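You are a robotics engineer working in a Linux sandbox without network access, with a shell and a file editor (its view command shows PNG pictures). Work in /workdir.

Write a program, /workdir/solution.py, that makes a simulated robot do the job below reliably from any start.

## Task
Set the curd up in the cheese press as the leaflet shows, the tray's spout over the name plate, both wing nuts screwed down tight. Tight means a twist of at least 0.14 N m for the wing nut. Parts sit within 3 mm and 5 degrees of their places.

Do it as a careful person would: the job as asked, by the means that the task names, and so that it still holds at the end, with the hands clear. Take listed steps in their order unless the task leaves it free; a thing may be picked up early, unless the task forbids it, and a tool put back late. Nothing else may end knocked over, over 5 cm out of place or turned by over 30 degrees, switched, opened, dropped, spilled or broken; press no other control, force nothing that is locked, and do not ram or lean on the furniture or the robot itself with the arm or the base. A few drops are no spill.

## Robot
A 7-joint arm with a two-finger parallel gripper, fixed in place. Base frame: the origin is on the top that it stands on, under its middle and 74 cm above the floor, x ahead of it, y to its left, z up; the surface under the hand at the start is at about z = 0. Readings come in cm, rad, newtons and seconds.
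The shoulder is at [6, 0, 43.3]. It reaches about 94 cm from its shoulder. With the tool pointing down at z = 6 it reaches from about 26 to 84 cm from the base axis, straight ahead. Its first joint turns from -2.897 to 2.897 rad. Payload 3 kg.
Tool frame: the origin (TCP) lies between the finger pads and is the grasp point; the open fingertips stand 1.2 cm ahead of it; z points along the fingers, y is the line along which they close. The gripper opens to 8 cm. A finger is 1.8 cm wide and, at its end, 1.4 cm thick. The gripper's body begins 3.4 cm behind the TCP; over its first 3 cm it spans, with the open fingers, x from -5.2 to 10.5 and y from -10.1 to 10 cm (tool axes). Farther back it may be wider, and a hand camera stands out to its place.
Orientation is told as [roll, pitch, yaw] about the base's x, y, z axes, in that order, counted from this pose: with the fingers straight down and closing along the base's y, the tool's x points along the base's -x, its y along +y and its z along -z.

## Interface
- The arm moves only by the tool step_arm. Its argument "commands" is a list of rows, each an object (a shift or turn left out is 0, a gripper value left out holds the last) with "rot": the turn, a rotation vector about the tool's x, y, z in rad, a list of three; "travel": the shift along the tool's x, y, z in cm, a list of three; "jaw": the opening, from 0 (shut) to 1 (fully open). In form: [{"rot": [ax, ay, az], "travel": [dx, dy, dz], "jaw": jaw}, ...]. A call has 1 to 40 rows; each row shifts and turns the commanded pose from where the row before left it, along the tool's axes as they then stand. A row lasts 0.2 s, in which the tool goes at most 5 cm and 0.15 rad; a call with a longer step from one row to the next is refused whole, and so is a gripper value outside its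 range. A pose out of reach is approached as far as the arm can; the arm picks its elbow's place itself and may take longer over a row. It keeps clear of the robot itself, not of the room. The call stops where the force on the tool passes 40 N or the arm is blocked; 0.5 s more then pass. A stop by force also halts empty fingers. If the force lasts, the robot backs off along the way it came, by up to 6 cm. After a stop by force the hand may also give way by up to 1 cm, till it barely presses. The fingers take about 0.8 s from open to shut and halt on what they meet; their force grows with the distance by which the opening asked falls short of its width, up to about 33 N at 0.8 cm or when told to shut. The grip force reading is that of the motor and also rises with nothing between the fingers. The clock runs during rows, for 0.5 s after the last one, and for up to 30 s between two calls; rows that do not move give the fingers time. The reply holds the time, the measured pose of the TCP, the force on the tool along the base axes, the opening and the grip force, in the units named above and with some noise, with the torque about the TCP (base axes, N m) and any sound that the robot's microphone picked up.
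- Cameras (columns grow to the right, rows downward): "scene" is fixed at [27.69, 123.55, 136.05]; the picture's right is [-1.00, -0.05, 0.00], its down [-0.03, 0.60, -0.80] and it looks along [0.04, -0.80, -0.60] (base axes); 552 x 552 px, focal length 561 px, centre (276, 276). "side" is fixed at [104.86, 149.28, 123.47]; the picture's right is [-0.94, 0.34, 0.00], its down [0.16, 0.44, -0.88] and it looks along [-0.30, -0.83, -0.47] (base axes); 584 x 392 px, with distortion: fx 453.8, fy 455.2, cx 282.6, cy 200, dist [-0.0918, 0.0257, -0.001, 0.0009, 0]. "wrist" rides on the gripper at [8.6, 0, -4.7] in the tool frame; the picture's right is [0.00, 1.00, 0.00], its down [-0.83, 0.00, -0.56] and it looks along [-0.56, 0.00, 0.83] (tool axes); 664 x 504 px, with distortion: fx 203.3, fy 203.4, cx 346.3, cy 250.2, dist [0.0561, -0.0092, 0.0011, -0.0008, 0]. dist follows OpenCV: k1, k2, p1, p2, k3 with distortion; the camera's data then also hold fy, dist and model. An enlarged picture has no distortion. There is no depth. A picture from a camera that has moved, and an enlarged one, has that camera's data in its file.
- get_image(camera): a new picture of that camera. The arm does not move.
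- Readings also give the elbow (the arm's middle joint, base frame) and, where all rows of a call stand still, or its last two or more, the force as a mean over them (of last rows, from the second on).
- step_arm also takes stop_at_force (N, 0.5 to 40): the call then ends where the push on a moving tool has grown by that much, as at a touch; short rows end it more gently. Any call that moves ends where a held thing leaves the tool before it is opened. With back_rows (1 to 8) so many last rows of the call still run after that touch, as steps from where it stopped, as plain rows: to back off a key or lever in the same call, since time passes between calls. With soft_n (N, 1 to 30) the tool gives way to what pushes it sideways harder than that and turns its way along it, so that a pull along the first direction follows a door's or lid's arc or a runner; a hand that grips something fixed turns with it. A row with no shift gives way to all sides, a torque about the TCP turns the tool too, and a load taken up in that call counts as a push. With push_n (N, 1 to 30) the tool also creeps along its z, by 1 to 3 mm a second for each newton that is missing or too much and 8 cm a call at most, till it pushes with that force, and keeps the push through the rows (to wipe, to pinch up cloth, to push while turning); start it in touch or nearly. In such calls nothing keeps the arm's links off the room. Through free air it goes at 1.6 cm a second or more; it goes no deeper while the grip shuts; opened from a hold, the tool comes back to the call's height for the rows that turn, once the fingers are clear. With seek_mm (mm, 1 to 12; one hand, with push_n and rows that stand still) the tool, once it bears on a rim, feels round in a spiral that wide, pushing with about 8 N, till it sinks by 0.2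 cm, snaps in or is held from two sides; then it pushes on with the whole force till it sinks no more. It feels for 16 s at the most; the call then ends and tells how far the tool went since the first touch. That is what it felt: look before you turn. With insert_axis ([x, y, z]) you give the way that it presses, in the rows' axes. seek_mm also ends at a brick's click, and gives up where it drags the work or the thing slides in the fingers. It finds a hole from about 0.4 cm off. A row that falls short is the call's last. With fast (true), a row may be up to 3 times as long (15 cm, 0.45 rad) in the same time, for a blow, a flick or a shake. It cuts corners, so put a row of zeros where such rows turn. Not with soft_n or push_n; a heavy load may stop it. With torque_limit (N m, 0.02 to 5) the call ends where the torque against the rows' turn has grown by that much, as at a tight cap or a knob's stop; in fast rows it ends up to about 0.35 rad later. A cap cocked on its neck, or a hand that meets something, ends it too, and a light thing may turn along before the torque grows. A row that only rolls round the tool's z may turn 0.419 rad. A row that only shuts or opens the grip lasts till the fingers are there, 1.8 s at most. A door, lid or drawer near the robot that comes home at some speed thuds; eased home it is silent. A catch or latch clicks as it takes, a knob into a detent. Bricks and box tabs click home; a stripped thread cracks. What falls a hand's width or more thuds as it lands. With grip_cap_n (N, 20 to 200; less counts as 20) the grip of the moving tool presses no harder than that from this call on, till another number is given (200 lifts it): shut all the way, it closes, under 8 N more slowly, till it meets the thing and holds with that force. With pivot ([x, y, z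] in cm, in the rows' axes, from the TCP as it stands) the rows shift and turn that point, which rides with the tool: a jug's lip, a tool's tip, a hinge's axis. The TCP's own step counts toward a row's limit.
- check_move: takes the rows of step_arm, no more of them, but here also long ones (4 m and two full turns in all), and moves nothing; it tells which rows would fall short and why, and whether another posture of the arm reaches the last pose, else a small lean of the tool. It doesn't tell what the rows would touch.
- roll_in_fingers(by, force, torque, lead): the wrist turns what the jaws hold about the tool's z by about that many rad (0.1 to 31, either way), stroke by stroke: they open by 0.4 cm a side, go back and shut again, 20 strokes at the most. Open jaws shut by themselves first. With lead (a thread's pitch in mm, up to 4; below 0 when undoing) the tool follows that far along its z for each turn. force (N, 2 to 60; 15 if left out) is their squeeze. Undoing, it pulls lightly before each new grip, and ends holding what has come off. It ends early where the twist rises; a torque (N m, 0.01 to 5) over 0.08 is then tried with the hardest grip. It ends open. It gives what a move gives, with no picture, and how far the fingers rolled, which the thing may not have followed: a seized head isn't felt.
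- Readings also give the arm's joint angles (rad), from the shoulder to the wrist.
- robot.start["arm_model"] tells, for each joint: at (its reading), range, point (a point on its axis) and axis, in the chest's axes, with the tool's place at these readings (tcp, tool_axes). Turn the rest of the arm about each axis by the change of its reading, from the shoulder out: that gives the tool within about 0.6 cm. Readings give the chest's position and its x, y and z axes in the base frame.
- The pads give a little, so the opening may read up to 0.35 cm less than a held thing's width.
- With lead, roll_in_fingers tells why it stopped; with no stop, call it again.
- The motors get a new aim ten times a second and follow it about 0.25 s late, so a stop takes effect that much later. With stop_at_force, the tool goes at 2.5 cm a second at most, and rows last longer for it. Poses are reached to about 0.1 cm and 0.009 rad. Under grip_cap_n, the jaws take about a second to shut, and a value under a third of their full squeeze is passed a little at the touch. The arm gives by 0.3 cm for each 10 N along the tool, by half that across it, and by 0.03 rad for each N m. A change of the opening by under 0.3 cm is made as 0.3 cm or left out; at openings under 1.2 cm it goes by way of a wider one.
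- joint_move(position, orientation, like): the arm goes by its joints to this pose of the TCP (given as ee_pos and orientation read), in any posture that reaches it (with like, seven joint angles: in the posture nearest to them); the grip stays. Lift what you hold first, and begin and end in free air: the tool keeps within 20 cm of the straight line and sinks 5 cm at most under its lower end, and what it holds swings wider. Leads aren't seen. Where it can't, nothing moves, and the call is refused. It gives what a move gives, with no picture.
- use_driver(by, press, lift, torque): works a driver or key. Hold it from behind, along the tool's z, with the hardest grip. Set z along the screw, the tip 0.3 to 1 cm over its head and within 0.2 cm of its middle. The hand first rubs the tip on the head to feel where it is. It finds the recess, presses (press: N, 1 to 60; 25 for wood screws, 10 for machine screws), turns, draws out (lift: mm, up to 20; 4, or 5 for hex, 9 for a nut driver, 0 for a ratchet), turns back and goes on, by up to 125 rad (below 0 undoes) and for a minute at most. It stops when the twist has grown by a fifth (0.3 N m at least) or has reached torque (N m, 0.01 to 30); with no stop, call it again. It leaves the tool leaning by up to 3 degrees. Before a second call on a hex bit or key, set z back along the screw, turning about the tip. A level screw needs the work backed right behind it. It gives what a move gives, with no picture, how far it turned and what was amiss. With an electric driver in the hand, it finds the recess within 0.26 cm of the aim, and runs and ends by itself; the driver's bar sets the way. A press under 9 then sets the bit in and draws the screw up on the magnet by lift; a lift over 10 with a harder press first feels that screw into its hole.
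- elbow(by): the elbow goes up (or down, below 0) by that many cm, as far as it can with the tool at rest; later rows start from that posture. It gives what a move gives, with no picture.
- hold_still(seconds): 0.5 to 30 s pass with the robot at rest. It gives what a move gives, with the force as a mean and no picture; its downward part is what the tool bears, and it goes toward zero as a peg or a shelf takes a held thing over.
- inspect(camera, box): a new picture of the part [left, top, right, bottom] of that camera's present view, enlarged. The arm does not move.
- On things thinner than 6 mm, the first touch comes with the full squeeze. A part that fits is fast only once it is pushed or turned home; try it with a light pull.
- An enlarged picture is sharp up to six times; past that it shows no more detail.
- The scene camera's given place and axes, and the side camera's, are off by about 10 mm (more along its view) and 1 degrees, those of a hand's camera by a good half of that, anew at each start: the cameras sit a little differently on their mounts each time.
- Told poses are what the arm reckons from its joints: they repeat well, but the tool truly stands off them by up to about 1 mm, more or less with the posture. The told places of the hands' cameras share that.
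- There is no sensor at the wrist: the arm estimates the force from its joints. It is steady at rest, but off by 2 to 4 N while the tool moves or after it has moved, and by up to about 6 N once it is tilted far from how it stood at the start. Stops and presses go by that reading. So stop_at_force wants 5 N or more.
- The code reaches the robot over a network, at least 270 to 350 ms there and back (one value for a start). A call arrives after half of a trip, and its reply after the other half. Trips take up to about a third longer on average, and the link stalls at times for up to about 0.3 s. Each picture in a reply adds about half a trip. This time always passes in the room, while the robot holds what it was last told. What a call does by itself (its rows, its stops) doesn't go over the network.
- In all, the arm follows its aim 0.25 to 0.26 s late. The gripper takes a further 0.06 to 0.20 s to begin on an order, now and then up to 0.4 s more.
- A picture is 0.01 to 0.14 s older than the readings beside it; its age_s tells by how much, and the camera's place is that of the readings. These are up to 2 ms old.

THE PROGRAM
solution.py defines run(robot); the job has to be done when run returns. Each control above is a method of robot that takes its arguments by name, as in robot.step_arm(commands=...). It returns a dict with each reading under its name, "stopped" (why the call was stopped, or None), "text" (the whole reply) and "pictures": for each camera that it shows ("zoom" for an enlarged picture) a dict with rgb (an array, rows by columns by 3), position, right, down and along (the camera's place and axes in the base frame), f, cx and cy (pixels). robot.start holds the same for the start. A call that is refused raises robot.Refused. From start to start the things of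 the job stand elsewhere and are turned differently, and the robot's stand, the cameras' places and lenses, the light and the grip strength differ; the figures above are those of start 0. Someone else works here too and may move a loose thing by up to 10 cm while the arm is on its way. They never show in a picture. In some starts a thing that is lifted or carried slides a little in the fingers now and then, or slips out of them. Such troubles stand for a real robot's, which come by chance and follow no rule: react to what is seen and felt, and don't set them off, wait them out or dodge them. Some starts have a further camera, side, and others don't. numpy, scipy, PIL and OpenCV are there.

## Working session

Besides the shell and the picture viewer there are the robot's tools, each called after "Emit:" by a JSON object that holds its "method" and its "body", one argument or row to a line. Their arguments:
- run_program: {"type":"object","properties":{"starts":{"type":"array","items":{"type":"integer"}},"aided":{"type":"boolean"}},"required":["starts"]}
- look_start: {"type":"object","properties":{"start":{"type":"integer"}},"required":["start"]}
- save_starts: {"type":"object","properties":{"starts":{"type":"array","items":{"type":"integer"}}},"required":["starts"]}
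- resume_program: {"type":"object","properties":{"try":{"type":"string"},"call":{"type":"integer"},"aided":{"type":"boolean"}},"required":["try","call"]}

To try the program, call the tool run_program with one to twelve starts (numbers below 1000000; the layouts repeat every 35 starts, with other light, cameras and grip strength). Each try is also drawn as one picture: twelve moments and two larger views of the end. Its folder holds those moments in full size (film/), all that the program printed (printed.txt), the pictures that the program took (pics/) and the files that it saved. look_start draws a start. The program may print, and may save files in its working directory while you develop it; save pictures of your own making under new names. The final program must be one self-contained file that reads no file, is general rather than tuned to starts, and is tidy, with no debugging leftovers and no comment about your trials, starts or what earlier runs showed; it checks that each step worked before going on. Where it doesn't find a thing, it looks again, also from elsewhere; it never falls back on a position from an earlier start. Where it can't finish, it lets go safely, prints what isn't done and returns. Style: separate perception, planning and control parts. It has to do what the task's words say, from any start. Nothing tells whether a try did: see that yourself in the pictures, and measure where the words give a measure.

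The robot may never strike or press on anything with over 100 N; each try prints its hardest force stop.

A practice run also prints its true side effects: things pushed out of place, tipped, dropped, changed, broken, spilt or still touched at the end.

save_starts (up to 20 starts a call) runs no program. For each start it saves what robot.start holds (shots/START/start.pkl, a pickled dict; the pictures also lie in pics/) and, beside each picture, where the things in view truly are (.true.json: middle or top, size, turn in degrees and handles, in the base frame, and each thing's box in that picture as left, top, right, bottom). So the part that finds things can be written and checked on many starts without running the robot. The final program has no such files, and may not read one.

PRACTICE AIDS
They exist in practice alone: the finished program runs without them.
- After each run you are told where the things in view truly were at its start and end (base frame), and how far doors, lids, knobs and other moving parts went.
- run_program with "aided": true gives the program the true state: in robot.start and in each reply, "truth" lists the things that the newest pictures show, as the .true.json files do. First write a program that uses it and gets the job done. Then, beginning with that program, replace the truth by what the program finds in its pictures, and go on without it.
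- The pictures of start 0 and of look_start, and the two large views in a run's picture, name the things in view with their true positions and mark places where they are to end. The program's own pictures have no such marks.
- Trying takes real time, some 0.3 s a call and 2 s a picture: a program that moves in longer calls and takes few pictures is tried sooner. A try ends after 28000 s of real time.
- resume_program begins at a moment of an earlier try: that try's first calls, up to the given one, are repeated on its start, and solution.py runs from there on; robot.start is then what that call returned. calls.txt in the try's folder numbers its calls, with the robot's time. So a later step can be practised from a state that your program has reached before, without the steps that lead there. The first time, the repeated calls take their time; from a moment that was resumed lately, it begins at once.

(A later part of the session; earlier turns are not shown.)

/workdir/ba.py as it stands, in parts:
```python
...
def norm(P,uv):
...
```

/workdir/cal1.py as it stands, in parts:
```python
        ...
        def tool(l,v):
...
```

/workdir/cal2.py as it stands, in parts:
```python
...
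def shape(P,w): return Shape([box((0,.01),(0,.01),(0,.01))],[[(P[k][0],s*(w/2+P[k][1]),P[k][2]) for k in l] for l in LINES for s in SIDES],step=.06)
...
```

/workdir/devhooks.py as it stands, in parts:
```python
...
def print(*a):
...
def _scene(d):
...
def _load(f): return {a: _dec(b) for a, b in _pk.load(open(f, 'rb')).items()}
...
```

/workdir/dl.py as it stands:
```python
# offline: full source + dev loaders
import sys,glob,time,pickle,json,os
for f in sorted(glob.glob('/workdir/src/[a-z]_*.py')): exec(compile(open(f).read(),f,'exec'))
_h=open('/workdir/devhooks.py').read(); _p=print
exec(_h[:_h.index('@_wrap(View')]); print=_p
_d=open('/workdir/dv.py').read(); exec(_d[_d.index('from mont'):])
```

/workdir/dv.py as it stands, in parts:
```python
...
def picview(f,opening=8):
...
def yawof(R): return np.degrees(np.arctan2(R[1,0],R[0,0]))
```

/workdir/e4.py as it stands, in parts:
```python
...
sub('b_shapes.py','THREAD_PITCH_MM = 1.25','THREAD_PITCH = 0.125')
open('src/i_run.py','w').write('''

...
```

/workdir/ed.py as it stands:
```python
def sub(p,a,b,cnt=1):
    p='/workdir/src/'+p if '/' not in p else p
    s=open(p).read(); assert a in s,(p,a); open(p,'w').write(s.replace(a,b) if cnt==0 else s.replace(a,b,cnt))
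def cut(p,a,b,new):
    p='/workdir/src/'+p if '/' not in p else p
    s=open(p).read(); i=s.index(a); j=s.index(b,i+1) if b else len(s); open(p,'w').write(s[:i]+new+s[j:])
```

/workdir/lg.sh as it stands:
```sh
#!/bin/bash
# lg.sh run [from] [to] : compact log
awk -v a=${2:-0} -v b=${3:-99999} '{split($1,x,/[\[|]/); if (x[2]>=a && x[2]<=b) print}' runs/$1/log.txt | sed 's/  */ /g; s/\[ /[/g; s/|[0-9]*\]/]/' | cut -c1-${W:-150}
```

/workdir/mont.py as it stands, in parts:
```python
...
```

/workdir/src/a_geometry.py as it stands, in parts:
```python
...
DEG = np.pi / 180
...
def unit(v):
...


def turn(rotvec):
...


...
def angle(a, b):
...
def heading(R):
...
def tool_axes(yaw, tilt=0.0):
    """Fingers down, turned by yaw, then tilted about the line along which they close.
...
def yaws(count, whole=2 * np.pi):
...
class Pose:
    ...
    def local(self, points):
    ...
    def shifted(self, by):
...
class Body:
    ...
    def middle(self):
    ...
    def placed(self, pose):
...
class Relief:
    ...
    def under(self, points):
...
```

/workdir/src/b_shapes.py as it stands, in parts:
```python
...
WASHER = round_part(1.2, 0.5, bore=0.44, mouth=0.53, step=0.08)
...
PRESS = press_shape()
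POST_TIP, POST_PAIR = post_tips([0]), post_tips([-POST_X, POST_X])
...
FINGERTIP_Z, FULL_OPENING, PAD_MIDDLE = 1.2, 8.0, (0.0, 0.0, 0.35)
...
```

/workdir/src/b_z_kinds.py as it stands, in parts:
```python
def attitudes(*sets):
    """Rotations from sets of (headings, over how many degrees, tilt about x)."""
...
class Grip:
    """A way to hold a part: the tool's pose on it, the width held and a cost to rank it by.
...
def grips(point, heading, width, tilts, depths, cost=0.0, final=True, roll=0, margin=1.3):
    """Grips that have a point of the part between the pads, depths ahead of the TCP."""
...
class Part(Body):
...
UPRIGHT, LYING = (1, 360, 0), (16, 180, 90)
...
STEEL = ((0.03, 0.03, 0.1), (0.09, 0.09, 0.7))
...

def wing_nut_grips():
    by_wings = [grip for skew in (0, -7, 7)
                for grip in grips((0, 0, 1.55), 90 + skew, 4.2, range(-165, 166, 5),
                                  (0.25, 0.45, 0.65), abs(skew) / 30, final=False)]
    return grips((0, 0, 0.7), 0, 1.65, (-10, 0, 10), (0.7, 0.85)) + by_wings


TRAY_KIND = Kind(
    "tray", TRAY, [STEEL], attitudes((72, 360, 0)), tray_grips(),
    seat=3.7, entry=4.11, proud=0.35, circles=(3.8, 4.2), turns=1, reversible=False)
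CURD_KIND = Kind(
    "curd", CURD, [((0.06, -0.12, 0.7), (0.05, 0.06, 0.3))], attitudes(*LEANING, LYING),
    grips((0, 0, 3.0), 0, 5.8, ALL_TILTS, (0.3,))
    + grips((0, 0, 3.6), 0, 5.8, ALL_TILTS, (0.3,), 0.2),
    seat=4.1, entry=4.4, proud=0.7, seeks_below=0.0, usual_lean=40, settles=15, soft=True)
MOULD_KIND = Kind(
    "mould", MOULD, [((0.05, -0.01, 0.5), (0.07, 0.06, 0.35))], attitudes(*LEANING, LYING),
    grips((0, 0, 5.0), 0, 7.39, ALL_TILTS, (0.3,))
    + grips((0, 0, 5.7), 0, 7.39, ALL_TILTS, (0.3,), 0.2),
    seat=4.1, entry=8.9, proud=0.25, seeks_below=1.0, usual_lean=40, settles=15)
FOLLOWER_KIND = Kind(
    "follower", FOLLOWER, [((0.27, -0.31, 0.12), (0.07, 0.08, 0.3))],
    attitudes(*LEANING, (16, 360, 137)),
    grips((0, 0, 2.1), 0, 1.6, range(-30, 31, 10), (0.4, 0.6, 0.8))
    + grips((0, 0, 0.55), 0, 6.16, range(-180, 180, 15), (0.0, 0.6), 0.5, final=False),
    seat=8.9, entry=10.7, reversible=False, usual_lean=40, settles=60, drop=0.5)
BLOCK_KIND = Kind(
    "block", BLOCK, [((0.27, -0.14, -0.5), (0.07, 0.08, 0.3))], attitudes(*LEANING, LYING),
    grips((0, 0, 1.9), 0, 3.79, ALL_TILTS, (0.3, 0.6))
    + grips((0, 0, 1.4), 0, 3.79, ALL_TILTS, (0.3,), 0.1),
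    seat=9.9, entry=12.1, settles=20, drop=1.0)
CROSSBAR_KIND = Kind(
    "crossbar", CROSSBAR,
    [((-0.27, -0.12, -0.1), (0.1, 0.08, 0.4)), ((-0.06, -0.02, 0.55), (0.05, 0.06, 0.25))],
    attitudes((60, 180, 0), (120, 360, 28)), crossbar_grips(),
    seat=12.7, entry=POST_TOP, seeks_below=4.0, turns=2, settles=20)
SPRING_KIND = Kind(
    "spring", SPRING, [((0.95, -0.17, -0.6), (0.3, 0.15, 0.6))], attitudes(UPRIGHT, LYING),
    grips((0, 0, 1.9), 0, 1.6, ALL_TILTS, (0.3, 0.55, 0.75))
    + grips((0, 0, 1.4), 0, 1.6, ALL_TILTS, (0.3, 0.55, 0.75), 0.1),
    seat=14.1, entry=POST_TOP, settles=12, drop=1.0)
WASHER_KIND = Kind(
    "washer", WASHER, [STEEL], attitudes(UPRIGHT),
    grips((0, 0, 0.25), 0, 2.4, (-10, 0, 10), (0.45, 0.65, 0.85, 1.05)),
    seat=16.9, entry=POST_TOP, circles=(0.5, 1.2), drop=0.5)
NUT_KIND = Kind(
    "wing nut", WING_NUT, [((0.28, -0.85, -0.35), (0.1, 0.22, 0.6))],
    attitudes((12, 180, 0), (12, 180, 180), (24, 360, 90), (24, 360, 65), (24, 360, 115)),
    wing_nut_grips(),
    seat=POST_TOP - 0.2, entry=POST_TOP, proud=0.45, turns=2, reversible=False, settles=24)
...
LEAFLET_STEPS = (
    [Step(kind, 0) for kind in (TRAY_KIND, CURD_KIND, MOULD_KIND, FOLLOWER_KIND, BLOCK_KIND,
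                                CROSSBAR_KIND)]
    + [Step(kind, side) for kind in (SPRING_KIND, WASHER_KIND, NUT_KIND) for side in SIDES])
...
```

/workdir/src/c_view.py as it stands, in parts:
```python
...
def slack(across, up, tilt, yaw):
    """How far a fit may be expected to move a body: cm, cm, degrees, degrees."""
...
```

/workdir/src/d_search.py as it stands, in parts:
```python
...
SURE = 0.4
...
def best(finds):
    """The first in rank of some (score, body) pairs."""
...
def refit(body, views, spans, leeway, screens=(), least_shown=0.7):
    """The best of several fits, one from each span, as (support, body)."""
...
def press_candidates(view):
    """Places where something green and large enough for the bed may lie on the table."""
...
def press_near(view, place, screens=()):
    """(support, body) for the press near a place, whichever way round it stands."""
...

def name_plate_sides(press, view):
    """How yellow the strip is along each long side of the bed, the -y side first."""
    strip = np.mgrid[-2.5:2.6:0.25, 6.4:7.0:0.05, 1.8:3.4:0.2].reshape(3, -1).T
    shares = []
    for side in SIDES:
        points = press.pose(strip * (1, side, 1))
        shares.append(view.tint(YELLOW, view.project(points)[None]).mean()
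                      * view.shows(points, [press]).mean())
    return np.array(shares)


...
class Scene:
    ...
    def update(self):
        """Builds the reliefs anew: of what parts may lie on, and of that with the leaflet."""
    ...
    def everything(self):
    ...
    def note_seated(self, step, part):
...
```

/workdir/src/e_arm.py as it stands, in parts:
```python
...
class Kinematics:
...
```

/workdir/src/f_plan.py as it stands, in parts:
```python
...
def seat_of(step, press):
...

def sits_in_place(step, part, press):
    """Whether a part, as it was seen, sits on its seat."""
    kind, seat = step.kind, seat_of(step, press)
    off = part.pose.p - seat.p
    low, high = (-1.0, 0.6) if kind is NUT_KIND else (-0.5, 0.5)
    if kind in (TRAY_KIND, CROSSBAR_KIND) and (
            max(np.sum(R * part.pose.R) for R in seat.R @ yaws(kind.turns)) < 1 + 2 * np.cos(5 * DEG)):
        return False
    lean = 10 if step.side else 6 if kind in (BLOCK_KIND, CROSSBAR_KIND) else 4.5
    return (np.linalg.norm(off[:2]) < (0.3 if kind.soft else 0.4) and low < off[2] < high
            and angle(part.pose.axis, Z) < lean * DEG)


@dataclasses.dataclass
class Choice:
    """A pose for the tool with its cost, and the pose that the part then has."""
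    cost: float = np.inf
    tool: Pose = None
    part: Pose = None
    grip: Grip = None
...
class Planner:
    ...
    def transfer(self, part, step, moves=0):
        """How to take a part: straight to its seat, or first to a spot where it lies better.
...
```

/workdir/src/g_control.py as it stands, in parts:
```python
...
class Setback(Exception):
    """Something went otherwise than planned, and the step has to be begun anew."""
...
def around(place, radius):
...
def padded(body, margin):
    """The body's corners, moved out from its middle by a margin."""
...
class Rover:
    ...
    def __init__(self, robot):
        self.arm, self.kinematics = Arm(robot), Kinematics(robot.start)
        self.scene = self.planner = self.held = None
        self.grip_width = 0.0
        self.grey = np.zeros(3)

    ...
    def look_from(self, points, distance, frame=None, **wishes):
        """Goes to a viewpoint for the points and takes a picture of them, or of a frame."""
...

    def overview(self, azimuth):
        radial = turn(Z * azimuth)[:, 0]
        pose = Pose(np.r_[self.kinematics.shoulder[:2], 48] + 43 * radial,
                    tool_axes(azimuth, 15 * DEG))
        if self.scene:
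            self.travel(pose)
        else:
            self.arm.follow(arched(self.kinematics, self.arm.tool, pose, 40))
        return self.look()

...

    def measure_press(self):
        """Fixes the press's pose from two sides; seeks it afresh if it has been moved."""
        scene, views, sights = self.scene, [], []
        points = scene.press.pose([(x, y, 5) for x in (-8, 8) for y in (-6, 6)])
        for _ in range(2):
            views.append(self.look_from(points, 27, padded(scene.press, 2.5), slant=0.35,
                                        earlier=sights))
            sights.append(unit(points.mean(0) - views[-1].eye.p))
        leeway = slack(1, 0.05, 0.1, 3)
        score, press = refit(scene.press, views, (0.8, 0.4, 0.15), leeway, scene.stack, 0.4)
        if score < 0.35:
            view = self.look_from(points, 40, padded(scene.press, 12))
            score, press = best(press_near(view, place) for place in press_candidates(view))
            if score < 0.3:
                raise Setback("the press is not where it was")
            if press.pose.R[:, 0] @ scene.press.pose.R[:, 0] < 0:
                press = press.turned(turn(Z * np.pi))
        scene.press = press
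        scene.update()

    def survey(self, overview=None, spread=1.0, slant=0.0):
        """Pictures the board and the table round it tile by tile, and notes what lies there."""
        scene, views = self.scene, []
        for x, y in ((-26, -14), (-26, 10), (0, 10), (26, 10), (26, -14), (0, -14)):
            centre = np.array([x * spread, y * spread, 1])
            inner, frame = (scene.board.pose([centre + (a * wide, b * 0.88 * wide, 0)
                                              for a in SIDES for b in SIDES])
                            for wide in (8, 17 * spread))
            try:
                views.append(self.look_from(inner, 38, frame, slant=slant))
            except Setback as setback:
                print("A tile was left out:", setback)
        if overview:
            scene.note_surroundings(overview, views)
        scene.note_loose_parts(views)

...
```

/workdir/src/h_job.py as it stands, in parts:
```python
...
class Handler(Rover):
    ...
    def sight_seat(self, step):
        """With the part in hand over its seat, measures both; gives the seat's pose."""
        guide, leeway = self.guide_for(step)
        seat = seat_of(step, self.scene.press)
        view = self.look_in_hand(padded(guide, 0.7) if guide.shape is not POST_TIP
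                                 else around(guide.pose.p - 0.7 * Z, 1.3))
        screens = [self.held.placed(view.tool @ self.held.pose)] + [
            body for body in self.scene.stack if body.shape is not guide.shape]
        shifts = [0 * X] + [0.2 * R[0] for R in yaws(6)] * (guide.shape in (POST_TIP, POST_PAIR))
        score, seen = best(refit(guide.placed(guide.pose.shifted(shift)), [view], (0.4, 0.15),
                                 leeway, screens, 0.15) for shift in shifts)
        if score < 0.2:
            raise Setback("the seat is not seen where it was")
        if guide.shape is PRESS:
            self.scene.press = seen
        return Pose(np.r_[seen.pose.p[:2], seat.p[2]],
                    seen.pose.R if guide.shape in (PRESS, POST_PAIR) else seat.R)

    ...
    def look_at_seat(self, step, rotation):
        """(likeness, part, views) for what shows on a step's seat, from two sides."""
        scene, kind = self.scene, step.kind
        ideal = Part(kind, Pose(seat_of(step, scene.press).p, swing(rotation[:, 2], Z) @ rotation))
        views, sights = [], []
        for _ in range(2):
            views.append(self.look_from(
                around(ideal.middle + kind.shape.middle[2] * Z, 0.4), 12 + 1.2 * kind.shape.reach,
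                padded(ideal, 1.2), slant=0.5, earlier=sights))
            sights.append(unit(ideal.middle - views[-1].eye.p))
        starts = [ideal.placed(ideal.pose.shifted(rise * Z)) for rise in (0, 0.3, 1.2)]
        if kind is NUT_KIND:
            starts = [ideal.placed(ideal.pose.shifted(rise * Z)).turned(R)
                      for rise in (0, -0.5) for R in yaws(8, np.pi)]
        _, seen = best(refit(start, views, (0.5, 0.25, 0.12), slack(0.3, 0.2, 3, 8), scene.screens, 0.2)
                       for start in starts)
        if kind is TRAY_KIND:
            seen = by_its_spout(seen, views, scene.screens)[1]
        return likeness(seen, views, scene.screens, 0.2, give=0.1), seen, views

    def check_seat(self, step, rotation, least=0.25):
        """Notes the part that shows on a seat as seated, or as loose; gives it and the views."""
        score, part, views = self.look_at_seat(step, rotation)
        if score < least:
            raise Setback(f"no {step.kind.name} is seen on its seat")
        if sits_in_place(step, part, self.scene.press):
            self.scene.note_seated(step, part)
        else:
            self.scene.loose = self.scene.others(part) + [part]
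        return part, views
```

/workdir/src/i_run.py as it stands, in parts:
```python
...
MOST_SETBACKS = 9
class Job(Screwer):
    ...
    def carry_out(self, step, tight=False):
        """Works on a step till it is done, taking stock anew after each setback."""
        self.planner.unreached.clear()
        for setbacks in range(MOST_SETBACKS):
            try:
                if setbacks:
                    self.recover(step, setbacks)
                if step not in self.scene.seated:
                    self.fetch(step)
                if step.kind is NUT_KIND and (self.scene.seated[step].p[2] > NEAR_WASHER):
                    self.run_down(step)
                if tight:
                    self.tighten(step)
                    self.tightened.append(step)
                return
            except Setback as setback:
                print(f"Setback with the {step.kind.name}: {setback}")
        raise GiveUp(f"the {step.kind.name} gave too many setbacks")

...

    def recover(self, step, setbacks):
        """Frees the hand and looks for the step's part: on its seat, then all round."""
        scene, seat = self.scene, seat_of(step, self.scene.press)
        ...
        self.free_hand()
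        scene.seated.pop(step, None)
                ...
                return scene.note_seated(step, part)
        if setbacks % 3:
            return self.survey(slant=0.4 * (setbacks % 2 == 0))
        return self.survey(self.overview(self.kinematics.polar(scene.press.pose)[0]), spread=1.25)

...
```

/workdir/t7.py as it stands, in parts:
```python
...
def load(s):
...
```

```bash
cd /workdir && W=170 ./lg.sh 026_start50 0 29; W=170 ./lg.sh 026_start50 206 420; cd runs/026_start50; ls ov_02[2-9]* ov_03*; cd ../..; python3 mont.py 3 520 runs/026_start50/ov_0244*seated.jpg runs/026_start50/ov_0277*seated.jpg $(ls runs/026_start50/ov_03*hand.jpg | head -2) $(ls runs/026_start50/ov_03*guide.jpg | head -2)
```

```text
[24] SURVEY ['tra[-20. 7.]', 'cur[-31. 8.]', 'mou[-18. -10.]', 'fol[-30. -21.]', 'blo[24. 8.]', 'cro[-2. -17.]', 'spr[9. 16.]', 'spr[21. 15.]', 'was[24. 1.]', 'was[17. 1.
[28] press [34.04 36.59 0. ] -89.58 0.68
[28] STEP tray 0 cpu 10
[206] seat check block: 0.81 off [-0.13 0.01 -0.06] tilt 0.2 ok
[206] STEP crossbar 0 cpu 35
[212] exam crossbar at [-1.76 -16.32 1.89] axis [-0. -0. 1.] [0.64, 0.49]
[212] plan seat=True 0.9+0.1 tilt 0>0 lean 0 grip [0. 0. 1.7] w 2.4 cpu 0
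[225] hand 0.56 d [0.02 -0.01 0.13] rot [0.1 -0.3 -0.1] w 2.38
[227] hand 0.57 d [-0.01 0. 0.07] rot [-0.1 0.5 -0. ] w 2.38
[227] seat shift [-0.02 0.04 0. ]
[235] hand 0.56 d [0.01 -0.01 -0. ] rot [0.1 0.5 -0.1] w 2.38
[237] lower True [0.03 0.04 -0.04] drop 0.0 F [-0.5 -0.2 -3.1]
[244] seat check crossbar: 0.61 off [-0.06 0.03 -0.16] tilt 5.3 BAD
[244] plan seat=True 1.3+0.1 tilt 5>0 lean 0 grip [0. 0. 1.7] w 2.4 cpu 0
[258] hand 0.60 d [0.02 -0.01 0.04] rot [0.3 0.2 -0.4] w 2.38
[260] hand 0.58 d [-0. -0. 0.] rot [-0.1 -0.1 -0.1] w 2.38
[260] seat shift [-0.11 0.05 0. ]
[268] hand 0.57 d [0. 0. 0.02] rot [0. 0.1 0. ] w 2.38
[270] lower True [0.05 0.03 -0.02] drop 0.0 F [0.5 -1.1 -1.9]
[277] seat check crossbar: 0.62 off [-0.06 0.02 -0.11] tilt 5.5 BAD
[277] plan seat=True 1.1+0.1 tilt 5>0 lean 0 grip [0. 0. 1.7] w 2.4 cpu 0
[288] hand 0.42 d [-0.01 0.02 0.08] rot [-0.3 0.9 -0.6] w 2.38
[290] hand 0.46 d [0.09 -0.05 0.36] rot [1.1 10.5 0. ] w 2.38
[290] seat shift [0.11 -0.22 0. ]
[292] hand 0.51 d [-0.01 -0.01 -0.05] rot [0. -0.5 0.1] w 2.38
[292] seat shift [-0. -0.2 0. ]
[299] STOP row 9: F [33.9, 36.0, 20.01] [-1.7, 0.9, -3.0]
[300] STOP row 2: F [33.91, 36.04, 19.99] [-1.5, 0.6, -2.6]
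[300] lower False [-0.04 -0.03 5.22] drop 0.0 F [-1.5 0.6 -2.6]
[303] hand 0.48 d [-0.01 -0.02 -0.08] rot [0.2 0.5 0.2] w 2.38
[303] seat shift [-0.07 -0.2 0. ]
[310] STOP row 9: F [33.84, 35.97, 19.98] [-0.5, -0.2, -3.8]
[311] STOP row 3: F [33.84, 35.98, 19.97] [-0.3, -0.3, -3.3]
[311] lower False [-0.03 -0.09 5.29] drop 0.0 F [-0.3 -0.3 -3.3]
[314] hand 0.47 d [0.05 0.02 -0.08] rot [0.1 0.7 -0.1] w 2.38
[314] seat shift [-0.13 -0.2 0. ]
[321] STOP row 9: F [33.78, 35.93, 19.99] [-1.1, -0.2, -0.8]
[322] STOP row 3: F [33.78, 35.92, 19.99] [-1.8, -0.8, 0.7]
[322] lower False [-0.05 -0.03 5.38] drop 0.0 F [-1.8 -0.8 0.7]
[325] hand 0.54 d [-0.02 0.03 -0.07] rot [-0.4 -0.3 -0.2] w 2.38
[325] seat shift [-0.1 -0.17 0. ]
[328] STOP row 9: F [33.81, 36.34, 19.97] [-1.3, -1.5, 0.1]
[329] STOP row 4: F [33.81, 36.35, 19.97] [-0.3, -0.6, -2.3]
[329] lower False [-0.07 0.02 5.42] drop 0.0 F [-0.3 -0.6 -2.3]
[332] hand 0.52 d [0. 0.01 -0.01] rot [-0.2 -0.1 -0. ] w 2.38
[332] seat shift [0.16 -0.14 0. ]
[339] hand 0.41 d [0.02 -0.02 -0.11] rot [0.5 0.2 -0.1] w 2.38
[340] STOP row 10: F [34.0, 36.22, 15.69] [0.3, 0.8, -5.2]
[341] STOP row 2: F [34.01, 36.2, 15.64] [0.6, 1.5, -5.2]
[342] SEEK [0.04 0.05 -0.2 ] time: 608.8
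[343] STOP row 1: F [34.05, 36.27, 15.48] [-0.1, -0.8, -1.9]
[344] STOP row 2: it sank and bears again, or is held from two sides [34.12, 36.29, 15.42] [-0.7, -0.5, -0.2]
[344] SEEK [0.07 0.02 -0.06] time: 620.1
[344] lower False [0.15 0.1 0.88] drop 0.0 F [-0.7 -0.5 -0.2]
[347] hand 0.48 d [0.4 -0.01 -0.2 ] rot [-1.3 27.4 -0.2] w 2.38
[347] seat shift [-0.08 -0.25 0. ]
[349] hand 0.39 d [0.04 0.01 0.01] rot [0.3 0.2 -0.2] w 2.38
[349] Setback with the crossbar: the seat is not seen where it was
[353] hand 0.48 d [0.16 0.03 0.27] rot [-1.2 -0.8 0.9] w 2.38
[366] press [33.25 34.78 0.01] -84.64 0.34
[379] SURVEY ['cro[-23. -11.]', 'spr[21. 14.]', 'spr[8. 16.]', 'was[22. -0.]', 'was[15. 0.]', 'win[27. -9.]', 'win[34. 2.]']
[387] exam crossbar at [-22.81 -11.09 1.86] axis [0. -0. 1.] [0.69, 0.42]
[387] plan seat=True 0.6+0.1 tilt 0>0 lean 0 grip [0. 0. 1.7] w 2.4 cpu 0
[397] hand 0.56 d [0.03 -0.01 0.1 ] rot [0.1 0.2 -0.2] w 2.38
[399] hand 0.57 d [0. -0.01 -0. ] rot [0.1 0. 0. ] w 2.38
[399] Setback with the crossbar: the seat is not seen where it was
[401] hand 0.59 d [0. -0.01 0.06] rot [0.1 0.4 0. ] w 2.38
[413] press [33.04 36.21 0. ] -84.49 0.36
ov_0225_4_hand.jpg
ov_0227_5_hand.jpg
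ov_0227_6_guide.jpg
ov_0235_7_hand.jpg
ov_0244_8_seated.jpg
ov_0258_9_hand.jpg
ov_0260_0_hand.jpg
ov_0260_1_guide.jpg
ov_0268_2_hand.jpg
ov_0277_3_seated.jpg
ov_0288_4_hand.jpg
ov_0290_5_hand.jpg
ov_0290_6_guide.jpg
ov_0292_7_hand.jpg
ov_0292_8_guide.jpg
ov_0303_0_guide.jpg
ov_0303_9_hand.jpg
ov_0314_1_hand.jpg
ov_0314_2_guide.jpg
ov_0325_3_hand.jpg
ov_0325_4_guide.jpg
ov_0332_5_hand.jpg
ov_0332_6_guide.jpg
ov_0339_7_hand.jpg
ov_0347_8_hand.jpg
ov_0347_9_guide.jpg
ov_0349_0_hand.jpg
ov_0353_1_hand.jpg
ov_0387_2_exam.jpg
ov_0397_3_hand.jpg
ov_0399_4_hand.jpg
```

View /tmp/a.png

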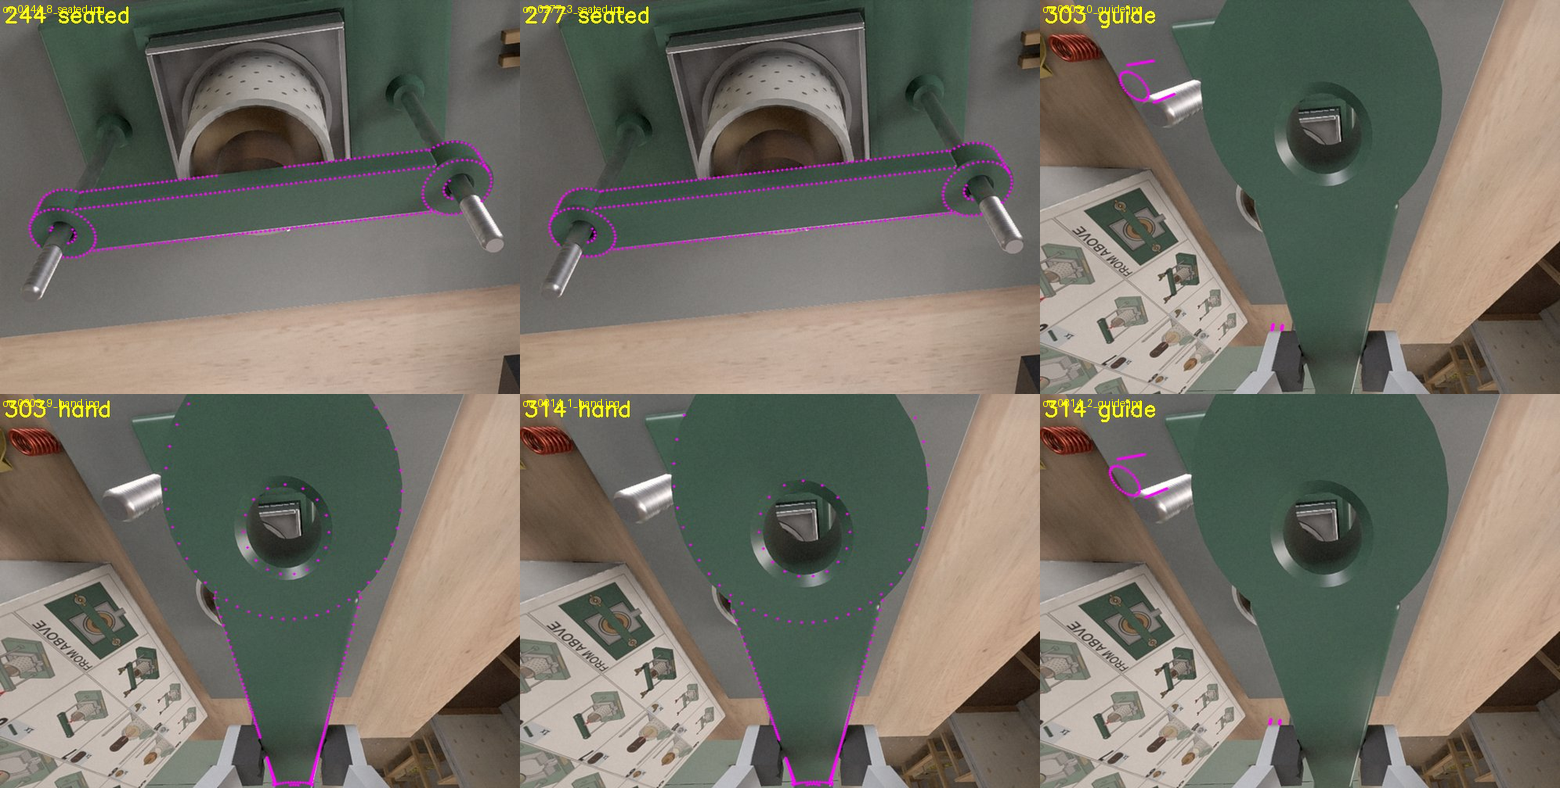

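```bash
cd /workdir && grep -h "\] press \[" runs/02[0-6]*/log.txt | awk '{print $NF}' | sort -n | tr '\n' ' '; echo; grep -h "seat check crossbar" runs/0[12]*/log.txt | sed 's/.*off//' | sed 's/  */ /g' | awk '{print $(NF-1)}' | sort -n | tr '\n' ' '; echo; grep -h "seat check" runs/02[0-6]*/log.txt | grep BAD | sed 's/  */ /g' | cut -c1-110; ls runs/026_start50/*.pkl | grep -v "hand_\|seat_" | tr '\n' ' ' | sed 's#runs/026_start50/##g'
```

```text
0.34 0.36 0.38 0.48 0.53 0.58 0.6 0.6 0.61 0.61 0.63 0.64 0.64 0.65 0.65 0.66 0.66 0.66 0.66 0.67 0.68 0.68 0.69 0.69 0.69 0.7 0.7 0.7 0.7 0.7 0.71 0.72 0.72 0.72 0.72 0.73 0.73 0.78 0.78 0.79 0.8 0.8 0.8 
0.0 tilt 0.2 0.2 0.3 0.3 0.4 0.6 0.7 0.9 1.7 3.5 4.0 4.0 4.1 4.9 5.3 5.5 
[244|447] seat check crossbar: 0.61 off [-0.06 0.03 -0.16] tilt 5.3 BAD
[277|497] seat check crossbar: 0.62 off [-0.06 0.02 -0.11] tilt 5.5 BAD
[936|1668] seat check washer: 0.78 off [ 0.05 0.4 -0.01] tilt 0.8 BAD
check_1003.pkl check_1065.pkl check_134.pkl check_170.pkl check_206.pkl check_244.pkl check_277.pkl check_67.pkl check_811.pkl check_852.pkl check_898.pkl check_936.pkl check_965.pkl check_98.pkl exam_1008.pkl exam_1039.pkl exam_105.pkl exam_1087.pkl exam_1113.pkl exam_1139.pkl exam_1161.pkl exam_1188.pkl exam_1271.pkl exam_1301.pkl exam_1326.pkl exam_140.pkl exam_177.pkl exam_212.pkl exam_35.pkl exam_387.pkl exam_433.pkl exam_654.pkl exam_72.pkl exam_774.pkl exam_817.pkl exam_860.pkl exam_903.pkl exam_971.pkl nut_1219.pkl nut_1240.pkl nut_1262.pkl nut_1358.pkl nut_1382.pkl nut_1401.pkl nut_1413.pkl nut_1444.pkl nut_1456.pkl nut_1476.pkl start.pkl state_1003.pkl state_1264.pkl state_134.pkl state_1403.pkl state_1446.pkl state_170.pkl state_206.pkl state_28.pkl state_67.pkl state_811.pkl state_852.pkl state_898.pkl state_965.pkl state_98.pkl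 survey_1078.pkl survey_24.pkl survey_379.pkl survey_428.pkl survey_648.pkl survey_769.pkl 
```

```bash
cd /workdir && cat > x_r.py <<'EOF'
exec(open('dl.py').read())
import re
res=collections.defaultdict(list)
for f in sorted(glob.glob('runs/026*/seat_*.pkl'),key=lambda f:(f.split('/')[1],int(re.findall(r'seat_(\d+)',f)[0]))):
    try: d=_load(f)
    except Exception as e: continue
    g=d['guide']; v=d['view']
    if g.shape not in (POST_PAIR,POST_TIP): continue
    S=_scene(d); screens=[d['held'].placed(v.tool@d['held'].pose)]+S.stack
    shifts=[0*X]+[0.2*R[0] for R in yaws(6)]
    sc,seen=best(refit(g.placed(g.pose.shifted(s)),[v],(0.4,0.15),slack(0.2,0.015,0.1,0.15),screens,0.15) for s in shifts)
    res[(f.split('/')[1][4:],g.shape is POST_PAIR)].append(f'{sc:.2f}')
for k,v in res.items(): print(k,' '.join(v))
EOF
python3 x_r.py; ls runs/026_start50/pics | awk -F_ '$1>=360 && $1<=367'; grep -n "def picview" -A10 dv.py
```

```text
('start43', True) 0.59 0.64
('start43', False) 0.79 0.90 0.78 0.88 0.82 0.72
('start45', True) 0.63
('start45', False) 0.70 0.93 0.75 0.91 0.77 0.81
('start46', True) 0.66
('start46', False) 0.95 0.83 0.85 0.82
('start47', True) 0.72
('start47', False) 0.80 0.89 0.87 0.89 0.94 0.68 0.71
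('start49', True) 0.75
('start49', False) 0.95 0.80 0.94 0.83 0.62 0.92
('start50', True) 0.69 0.65 0.40 0.21 0.25 0.22 0.24 0.26 0.25 0.32 0.33 0.32 0.33 0.32 0.31 0.31 0.33 0.32 0.35 0.31 0.35 0.31 0.34 0.31 0.33 0.34 0.31 0.81 0.84 0.79 0.75 0.79 0.81 0.75 0.50 0.43 0.31 0.60
('start50', False) 0.48 0.91 0.88 0.82 0.85 0.90 0.80 0.84 0.84 0.81 0.66
('start53', True) 0.79
('start53', False) 0.65 0.79 0.73 0.77 0.68 0.79
20:def picview(f,opening=8):
21-    p=loadpic(f); v=View(p,np.zeros(3),opening); return View(p,np.array(p['position'])-v.eye.p,opening)
22-def yawof(R): return np.degrees(np.arctan2(R[1,0],R[0,0]))
```

```bash
cd /workdir && cat > x_r.py <<'EOF'
exec(open('dl.py').read())
import re
res=collections.defaultdict(list)
for f in sorted(glob.glob('runs/02[456]*/seat_*.pkl')):
    try: d=_load(f)
    except Exception as e: continue
    g=d['guide']; v=d['view']
    if g.shape in (POST_PAIR,POST_TIP): continue
    S=_scene(d); screens=[d['held'].placed(v.tool@d['held'].pose)]+[b for b in S.stack if b.shape is not g.shape]
    sc,seen=refit(g,[v],(0.4,0.15),slack(0.1, 0.02, 0.05, 0.4) if g.shape is PRESS else slack(0.2, 0.03, 0.3, 1),screens,0.15)
    res[d['held'].kind.name].append(sc)
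for k,v in res.items(): print(k,np.sort(v).round(2))
EOF
python3 x_r.py; ls runs/026_start50/pics | tail -3; grep -c inspect runs/026_start50/calls.txt; awk '/inspect|get_image/{n++; if ($1==366||$1==413||$1==629||$1==754||$1==1060||$1==28) print $1,n}' runs/026_start50/calls.txt; ls runs/026_start50/pics | wc -l
```

```text
curd [0.62 0.63 0.69 0.7  0.73 0.77 0.78]
mould [0.67 0.69 0.71 0.73 0.73 0.75 0.75]
follower [0.66 0.7  0.77 0.8  0.8  0.81 0.82]
block [0.84 0.84 0.85 0.85 0.86 0.88 0.9 ]
tray [0.7  0.77 0.78 0.79 0.79 0.79 0.81 0.82]
986_zoom.png
995_zoom.json
995_zoom.png
274
28 13
366 77
413 92
629 123
754 146
1060 208
558
```

```bash
cd /workdir && cat > x_e.py <<'EOF'
from ed import sub, cut
sub('src/d_search.py','''def name_plate_sides(''','''def press_again(press, views, screens):
    """(support, body) for the press, sought all round its last pose if that fits badly."""
    leeway = slack(1, 0.05, 0.1, 3)
    found = refit(press, views, (0.8, 0.4, 0.15), leeway, screens, 0.4)
    for reach in (2.0, 1.0, 0.5):
        if found[0] < 1.5 * SURE:
            starts = [found[1].placed(found[1].pose.shifted(reach * R[0])) for R in yaws(8)]
            found = best([found] + [refit(start, views, (0.6 * reach,), leeway, screens, 0.4)
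                                    for start in starts])
    return found


def name_plate_sides(''')
cut('src/g_control.py','    def measure_press(','    def survey(','''    def measure_press(self):
        """Fixes the press's pose from two sides; seeks it afresh if it has been moved."""
        scene = self.scene
        press = scene.press
        for least in (1.2 * SURE, 0.9 * SURE):
            points = press.pose([(x, y, 5) for x in (-8, 8) for y in (-6, 6)])
            views = self.look_from_two_sides(points, 27, padded(press, 2.5), 0.35)
            score, press = press_again(press, views, scene.stack)
            if score > least:
                scene.press = press
                return scene.update()
            view = self.look_from(points, 40, padded(press, 12))
            score, found = best(press_near(view, place) for place in press_candidates(view))
            if score > 0.7 * SURE:
                askew = found.pose.R[:, 0] @ press.pose.R[:, 0] < 0
                press = found.turned(turn(Z * np.pi * askew))
        raise Setback("the press is not where it was")

''')
sub('src/g_control.py','''    def overview(''','''    def look_from_two_sides(self, points, distance, frame, slant):
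        first = self.look_from(points, distance, frame, slant=slant)
        sight = unit(points.mean(0) - first.eye.p)
        return [first, self.look_from(points, distance, frame, slant=slant, earlier=[sight])]

    def overview(''')
sub('src/g_control.py','''        self.grip_width = 0.0
''','''        self.grip_width, self.setbacks = 0.0, 0
''')
cut('src/h_job.py','        views, sights = [], []\n        for _ in range(2):','        starts = [ideal.placed','''        views = self.look_from_two_sides(around(ideal.middle + kind.shape.middle[2] * Z, 0.4),
                                         12 + 1.2 * kind.shape.reach, padded(ideal, 1.2), 0.5)
''')
sub('src/h_job.py','''        if score < 0.2:
            raise Setback("the seat''','''        if score < max(0.2, 0.45 - 0.08 * self.setbacks):
            raise Setback("the seat''')
sub('src/h_job.py','''        if sits_in_place(step, part, self.scene.press):
            self.scene.note_seated(step, part)
''','''        if not sits_in_place(step, part, self.scene.press):
            self.measure_press()
        if sits_in_place(step, part, self.scene.press):
            self.scene.note_seated(step, part)
''')
sub('src/i_run.py','''        for setbacks in range(MOST_SETBACKS):
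            try:
                if setbacks:
                    self.recover(step, setbacks)
''','''        for self.setbacks in range(MOST_SETBACKS):
            try:
                if self.setbacks:
                    self.recover(step)
''')
sub('src/i_run.py','def recover(self, step, setbacks):','def recover(self, step):')
sub('src/i_run.py','''        if setbacks % 3:
            return self.survey(slant=0.4 * (setbacks % 2 == 0))''','''        if self.setbacks % 3:
            return self.survey(slant=0.4 * (self.setbacks % 2 == 0))''')
cut('src/f_plan.py','def sits_in_place(','@dataclasses.dataclass\nclass Choice','''def sits_in_place(step, part, press):
    """Whether a part, as it was seen, sits on its seat.

    One that a post or a bore guides can be at the right height nowhere else, and it may rock
    there till the springs bear on it.
    """
    kind, seat = step.kind, seat_of(step, press)
    off, turned = part.pose.p - seat.p, heading(seat.R.T @ part.pose.R)
    low, high = (-1.0, 0.6) if kind is NUT_KIND else (-0.5, 0.5)
    aside, lean = {TRAY_KIND: (0.4, 3.5), CURD_KIND: (0.3, 4.5), MOULD_KIND: (0.4, 4.5),
                   FOLLOWER_KIND: (0.6, 4.5), BLOCK_KIND: (0.6, 6)}.get(kind, (0.7, 10))
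    if kind in (TRAY_KIND, CROSSBAR_KIND) and np.cos(kind.turns * turned) < np.cos(
            kind.turns * 5 * DEG):
        return False
    return (np.linalg.norm(off[:2]) < aside and low < off[2] < high
            and angle(part.pose.axis, Z) < lean * DEG)


''')
EOF
python3 x_e.py; cat > x_r.py <<'EOF'
exec(open('dl.py').read())
R='runs/026_start50/'
pics=sorted(int(os.path.basename(f).split('_')[0]) for f in glob.glob(R+'pics/*_zoom.png'))
d0=_load(R+'state_206.pkl')
for call,prev in ((366,'state_206'),(413,'survey_379'),(629,'survey_428'),(754,'survey_648'),(1060,'state_1003')):
    d=_load(R+prev+'.pkl'); S=_scene(d); ks=[k for k in pics if k<=call][-3:]
    vs=[]
    for k in ks:
        v=picview(glob.glob(R+'pics/*%d_zoom.png'%k)[0] if k>999 else R+'pics/%03d_zoom.png'%k,3.4); v.eye=v.tool@d['mount']; vs.append(v)
    t=time.time()
    for pair in (vs[:2],vs[1:]):
        sc,p=press_again(S.press,pair,S.stack); print(call,ks,round(sc,2),p.pose.p.round(2),round(yawof(p.pose.R),2),round(time.time()-t,1))
EOF
python3 x_r.py
```

```text
366 [335, 347, 358] 0.13 [33.84 34.76 -0.01] -89.76 2.4
366 [335, 347, 358] 0.15 [33.72 36.95 -0.01] -88.58 4.8
413 [400, 408, 412] 0.6 [33.22 36.86 -0.02] -84.9 2.2
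413 [400, 408, 412] 0.61 [33.17 36.87 -0.06] -84.71 3.4
629 [611, 613, 624] 0.48 [33.19 36.93 -0.01] -84.66 2.6
629 [611, 613, 624] 0.49 [33.19 36.94  0.01] -84.65 5.1
754 [736, 743, 752] 0.32 [33.13 36.99 -0.03] -85.19 2.4
754 [736, 743, 752] 0.32 [33.13 36.98 -0.03] -85.12 4.9
1060 [1050, 1052, 1054] 0.14 [33.08 34.15 -0.02] -85.78 1.9
1060 [1050, 1052, 1054] 0.18 [33.06 36.91 -0.03] -84.49 3.7
```

```bash
cd /workdir && cat > x_e.py <<'EOF'
from ed import sub, cut
f='src/b_z_kinds.py'
sub(f,'''def wing_nut_grips():''','''def washer_grips():
    """From above, or slanted with a corner of each fingertip on the washer's rim."""
    slanted = [Grip(Pose(level * Z - R @ (-0.65 * np.sign(tilt), 0, FINGERTIP_Z), R), 2.4,
                    1 + abs(tilt) / 30 + 4 * level, False, margin)
               for tilt in (-45, -30, -20, 20, 30, 45) for level in (0.08, 0.2)
               for margin in (1.3, 0.7) for R in [tool_axes(0, tilt * DEG)]]
    return grips((0, 0, 0.25), 0, 2.4, (-10, 0, 10), (0.45, 0.65, 0.85, 1.05)) + slanted


def wing_nut_grips():''')
sub(f,'''    "washer", WASHER, [STEEL], attitudes(UPRIGHT),
    grips((0, 0, 0.25), 0, 2.4, (-10, 0, 10), (0.45, 0.65, 0.85, 1.05)),
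''','''    "washer", WASHER, [STEEL], attitudes(UPRIGHT), washer_grips(),
''')
EOF
python3 x_e.py; cat t10.py; cat > t18.py <<'EOF'
# planner on parts dropped at random places near the press
exec(open('dl.py').read())
run,names=sys.argv[1],sys.argv[2:]
st=pickle.load(open(f'runs/{run}/start.pkl','rb')); K=Kinematics(st); rng=np.random.default_rng(1)
states=sorted(glob.glob(f'runs/{run}/state_*.pkl'),key=lambda f:int(f.split('_')[-1][:-4]))
for k,step in enumerate(LEAFLET_STEPS):
    if step.side==-1 or step.kind.name[:3] not in names: continue
    d=_load(states[k]); out=[]
    for n in range(14):
        S=_scene(d); P=Planner(K,S); kind=step.kind; S.loose=[p for p in S.loose if p.kind is not kind]
        while True:
            xy=rng.uniform((-17,-13),(17,13)); R=turn(Z*rng.uniform(0,6.3))
            if kind in (SPRING_KIND,BLOCK_KIND) and rng.random()<.7: R=R@turn(X*np.pi/2)
            if kind is NUT_KIND: R=R@turn(X*np.pi/2)@turn(Z*17*DEG)
            p=Part(kind,Pose(S.press.pose([*xy,0]),R)); sk=p.pose(kind.shape.skin); g=S.everything().under(sk)
            if np.ptp(g)<0.1 and g.max()<3.7: break
        p=p.placed(p.pose.shifted(Z*(g.max()-sk[:,2].min()))); S.loose.append(p)
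        t=P.transfer(p,step); out.append(f"{S.press.pose.local(p.middle).round(0).astype(int).tolist()}:{'-' if not t else ('S' if t.to_seat else 'r')+'%.0f'%t.cost}".replace(' ',''))
    print(kind.name,' '.join(out),flush=True)
EOF
(python3 t18.py 026_start53 was spr > /tmp/o1 2>&1 &  timeout 550 python3 t18.py 026_start53 win blo fol; wait; cat /tmp/o1)
```

```text
# offline planning on the truth of all layouts
from dv import *
from truth import things
W=pickle.load(open('worlds.pkl','rb'))
K={s.kind.name:s.kind for s in LEAFLET_STEPS}
from gt import NAMES
def world(s,sign):
    T=things(s); bed=[t for t in T if t['name']=='cheese press bed']
    if not bed: return None
    B=Pose([*bed[0]['centre'][:2],0],turn(Z*bed[0]['yaw']*DEG)); S=Scene(Body(PRESS,B))
    w=W.get(s) or W[2]; P0=Pose(*w['press']); S.leaflets=[Body(LEAFLET,B@P0.inv()@Pose(*w['leaf']))]
    if s in W: S.cloth.heights[:]=w['cloth']
    S.update()
    for t in T:
        if t['name'] not in NAMES: continue
        kind=[k for n,k in K.items() if NAMES[t['name']] in n][0]; c=np.array(t['centre']); tl=t['tilt']*DEG; R=turn(Z*t['yaw']*DEG); l=B.local(c)
        out=B.R@unit([np.sign(l[0])*(abs(l[0])>31),np.sign(l[1]+2)*(abs(l[1]+2)>13),0])
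        if kind is NUT_KIND:
            a=[R@turn(X*tl*g) for g in (sign,-sign)]
            R=a[0] if abs(t['tilt']-90)<8 or not tl else max(a,key=lambda r:(r[:,2]@out)*np.sign(t['tilt']-90))
        elif t['tilt']>60: R=R@turn(X*tl)
        elif kind is CROSSBAR_KIND: R=max([R@turn(X*tl*g) for g in SIDES],key=lambda r:r[:,2]@out)
        elif tl: R=turn(np.cross(Z,out)*tl)@R
        p=Part(kind,Pose(c-R@kind.shape.middle,R)); p=laid_flat(p,S.ground) if t['tilt'] in(0,90) and laid_flat(p,S.ground) else p
        S.loose.append(p)
    if sum(p.kind is WASHER_KIND for p in S.loose)<2:
        S.loose=[p for p in S.loose if p.kind is not WASHER_KIND]+[Part(WASHER_KIND,B@Pose([x,1,2])) for x in(17,24)]
    return S
def apply(S,part,r):
    S.loose.remove(part)
    if r.to_seat: return None
    p=Part(part.kind,r.put.part)
    if angle(p.pose.axis,Z)<40*DEG: p=p.turned(swing(p.pose.axis,Z)); p=p.placed(p.pose.shifted(Z*(1.2-p.pose.p[2])))
    else: p=p.turned(swing(p.pose.axis,unit(p.pose.axis*(1,1,0)))); p=laid_flat(p,S.ground) or p
    S.loose.append(p); return p
if __name__=='__main__':
  for s in map(int,sys.argv[2:]):
    S=world(s,int(sys.argv[1]))
    if not S: continue
    pl=Planner(Kinematics(pickle.load(open(f'shots/{s}/start.pkl','rb'))),S); o=''; t00=time.time()
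    for step in LEAFLET_STEPS:
        ps=[p for p in S.loose if p.kind is step.kind]; e=''; 
        for rep in range(4):
            if not ps: break
            t0=time.time(); part=ps[0]; r=pl.transfer(part,step,rep)
            if not r.pick: e+='!!FAIL'; S.loose.remove(part); break
            if r.cost>3.5 or time.time()-t0>4 or not r.to_seat: e+=f'({r.pick.cost:.1f}+{r.put.cost:.1f})'+(f'[{time.time()-t0:.0f}s]' if time.time()-t0>4 else '')+('P' if r.pick.grip not in part.kind.grips else '')
            p=apply(S,part,r)
            if not p: break
            ps=[p]; e+=f'>{angle(r.put.part.axis,Z)/DEG:.0f}'
        if e: o+=' '+step.kind.name[:3]+e
        S.seated[step]=Pose([step.side*POST_X,0,step.kind.seat]); S.update()
    print(s,o,f'{time.time()-t00:.0f}s',flush=True)
follower [15,-5,3]:S1 [-16,7,3]:S1 [-16,1,3]:S2 [-15,4,3]:S2 [-10,-11,3]:S1 [12,10,3]:S2 [-8,-13,3]:S1 [16,-9,3]:S1 [-16,5,3]:S1 [11,10,3]:S1 [11,-11,3]:S1 [-17,-6,3]:S1 [17,-7,3]:S1 [-15,-6,3]:S1
block [5,-10,3]:r1 [-14,-7,3]:S2 [-10,-10,3]:S0 [16,-3,3]:S1 [-13,7,3]:S2 [-9,9,3]:S1 [-4,11,3]:S0 [17,-7,3]:S4 [-9,12,3]:S3 [18,-6,3]:S2 [-18,-1,3]:S1 [-13,-9,3]:S2 [15,-11,3]:S2 [-15,4,3]:S2
wing nut [-6,-11,2]:r8 [-4,-11,2]:r2 [14,-4,2]:r3 [11,-10,2]:r5 [15,7,2]:r2 [-14,-3,2]:r3 [13,-1,2]:- [15,4,2]:r4 [11,8,2]:r3 [-15,-11,2]:r4 [4,12,2]:r3 [8,-10,2]:r2 [-16,-4,2]:r2 [-15,-11,2]:r8
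spring [0,12,3]:S1 [3,-13,2]:S2 [-7,8,2]:r2 [-13,-1,2]:r3 [15,5,2]:S3 [-12,11,2]:S3 [-17,0,2]:S2 [-12,8,3]:S1 [-11,9,2]:S2 [13,9,2]:S3 [-8,-13,3]:S1 [13,-3,2]:r4 [6,11,3]:S1 [13,-12,2]:S3
washer [4,8,1]:r4 [-13,-3,1]:r6 [3,11,1]:r4 [0,-11,1]:S2 [-10,-10,1]:S2 [1,-9,1]:r5 [-13,6,1]:r4 [-4,12,1]:S2 [-4,11,1]:S2 [17,7,2]:S2 [0,-13,1]:S2 [16,-6,2]:S3 [-16,-5,1]:S2 [-8,9,1]:r4
```

```bash
cd /workdir && cat > x_r.py <<'EOF'
exec(open('dl.py').read())
R='runs/026_start46/'; st=pickle.load(open(R+'start.pkl','rb')); K=Kinematics(st)
f=sorted(glob.glob(R+'exam_*.pkl'),key=lambda f:int(f.split('_')[-1][:-4]))[-1]; print(f)
d=_load(f); S=_scene(d); P=Planner(K,S); part=d['part']; t=P.transfer(part,LEAFLET_STEPS[9]); print(part.kind.name,S.press.pose.local(part.middle),part.pose.axis,t.cost,t.pick and angle(t.pick.tool.axis,-Z)/DEG)
EOF
python3 x_r.py; W=200 ./lg.sh 026_start52 | grep -v "press \[\|seat check\|SURVEY" | head -40; cp runs/026_start52/film/00_0s.png /tmp/f0.png; python3 mont.py 3 520 /tmp/f0.png $(ls runs/026_start52/ov_*exam.jpg | sed -n '2p;3p')
```

```text
runs/026_start46/exam_743.pkl
washer [13.06  0.92  1.47] [0. 0. 1.] inf None
[32] STEP tray 0 cpu 13
[37] exam tray at [-20.01 6.81 2.28] axis [-0. 0. 1.] [0.64, 0.75]
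[37] plan seat=True 0.7+0.2 tilt 0>0 lean 0 grip [-2.6 -4.86 2.05] w 0.3 cpu 2
[48] hand 0.84 d [-0.07 0.01 0.09] rot [-0.4 -0.1 -0. ] w 0.26
[51] hand 0.79 d [-0. 0.01 0.01] rot [-0. -0.1 0. ] w 0.26
[51] seat shift [0.06 0.09 0. ]
[53] lower True [-0.02 0.03 -0.06] drop 0.0 F [0.7 -0.8 -0.5]
[60] STEP curd 0 cpu 20
[71] exam curd at [-35.68 -0.84 3.05] axis [-0.34 0. 0.94] [0.86, 0.85]
[71] plan seat=False 3.8+0.1 tilt 45>45 lean 20 grip [0.05 1.44 3.09] w 5.8 cpu 32
[82] STOP row 2: the arm was blocked [80.55, 41.2, 4.73] [-0.5, 0.8, 0.3]
[83] Setback with the curd: the fingers met something on their way to the curd
[113] exam curd at [-35.74 -0.93 3.08] axis [-0.34 0. 0.94] [0.85, 0.83]
[113] Setback with the curd: no way to take it was found
[138] exam curd at [-35.69 -0.96 3.15] axis [-0.34 0.01 0.94] [0.84, 0.82]
[138] plan seat=False 3.7+0.1 tilt 45>45 lean 20 grip [0.39 1.01 2.92] w 5.8 cpu 32
[147] STOP row 12: the arm was blocked [80.95, 41.4, 5.06] [-0.5, 0.5, 0.2]
[148] Setback with the curd: the fingers met something on their way to the curd
[180] exam curd at [-35.71 -0.93 3.11] axis [-0.34 0. 0.94] [0.85, 0.85]
[180] Setback with the curd: no way to take it was found
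[208] exam curd at [-35.84 -0.97 3.05] axis [-0.34 0. 0.94] [0.83, 0.81]
[208] plan seat=False 3.7+0.1 tilt 45>45 lean 20 grip [0.65 1.29 3.09] w 5.8 cpu 31
[217] STOP row 11: the arm was blocked (forearm on something outside) [80.6, 41.23, 5.36] [0.6, -0.3, 0.0]
[218] Setback with the curd: the fingers met something on their way to the curd
[247] exam curd at [-35.67 -0.96 3.17] axis [-0.34 0. 0.94] [0.85, 0.83]
[247] Setback with the curd: no way to take it was found
[284] exam curd at [-35.72 -0.94 3.16] axis [-0.34 0. 0.94] [0.84, 0.82]
[284] plan seat=False 3.5+0.1 tilt 45>45 lean 20 grip [0.53 0.94 2.92] w 5.9 cpu 32
[293] STOP row 12: the arm was blocked [80.94, 41.47, 5.57] [0.7, 1.3, 0.3]
[294] Setback with the curd: the fingers met something on their way to the curd
[328] exam curd at [-35.7 -0.85 3.15] axis [-0.34 0.01 0.94] [0.84, 0.81]
[328] Setback with the curd: no way to take it was found
[353] exam curd at [-35.67 -0.93 3.14] axis [-0.34 0.01 0.94] [0.84, 0.81]
[353] plan seat=False 3.6+0.1 tilt 45>45 lean 20 grip [0.03 1.08 2.92] w 5.9 cpu 29
[362] STOP row 12: the arm was blocked (forearm on something outside) [80.76, 41.33, 5.06] [0.2, 0.6, 0.3]
[363] Setback with the curd: the fingers met something on their way to the curd
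[363] Stopped, as the curd gave too many setbacks. Not done: seat a curd, seat a mould, seat a follower, seat a block, seat a crossbar, seat a spring, seat a spring, seat a washer, seat a washer, seat
[366] END cpu 373
```

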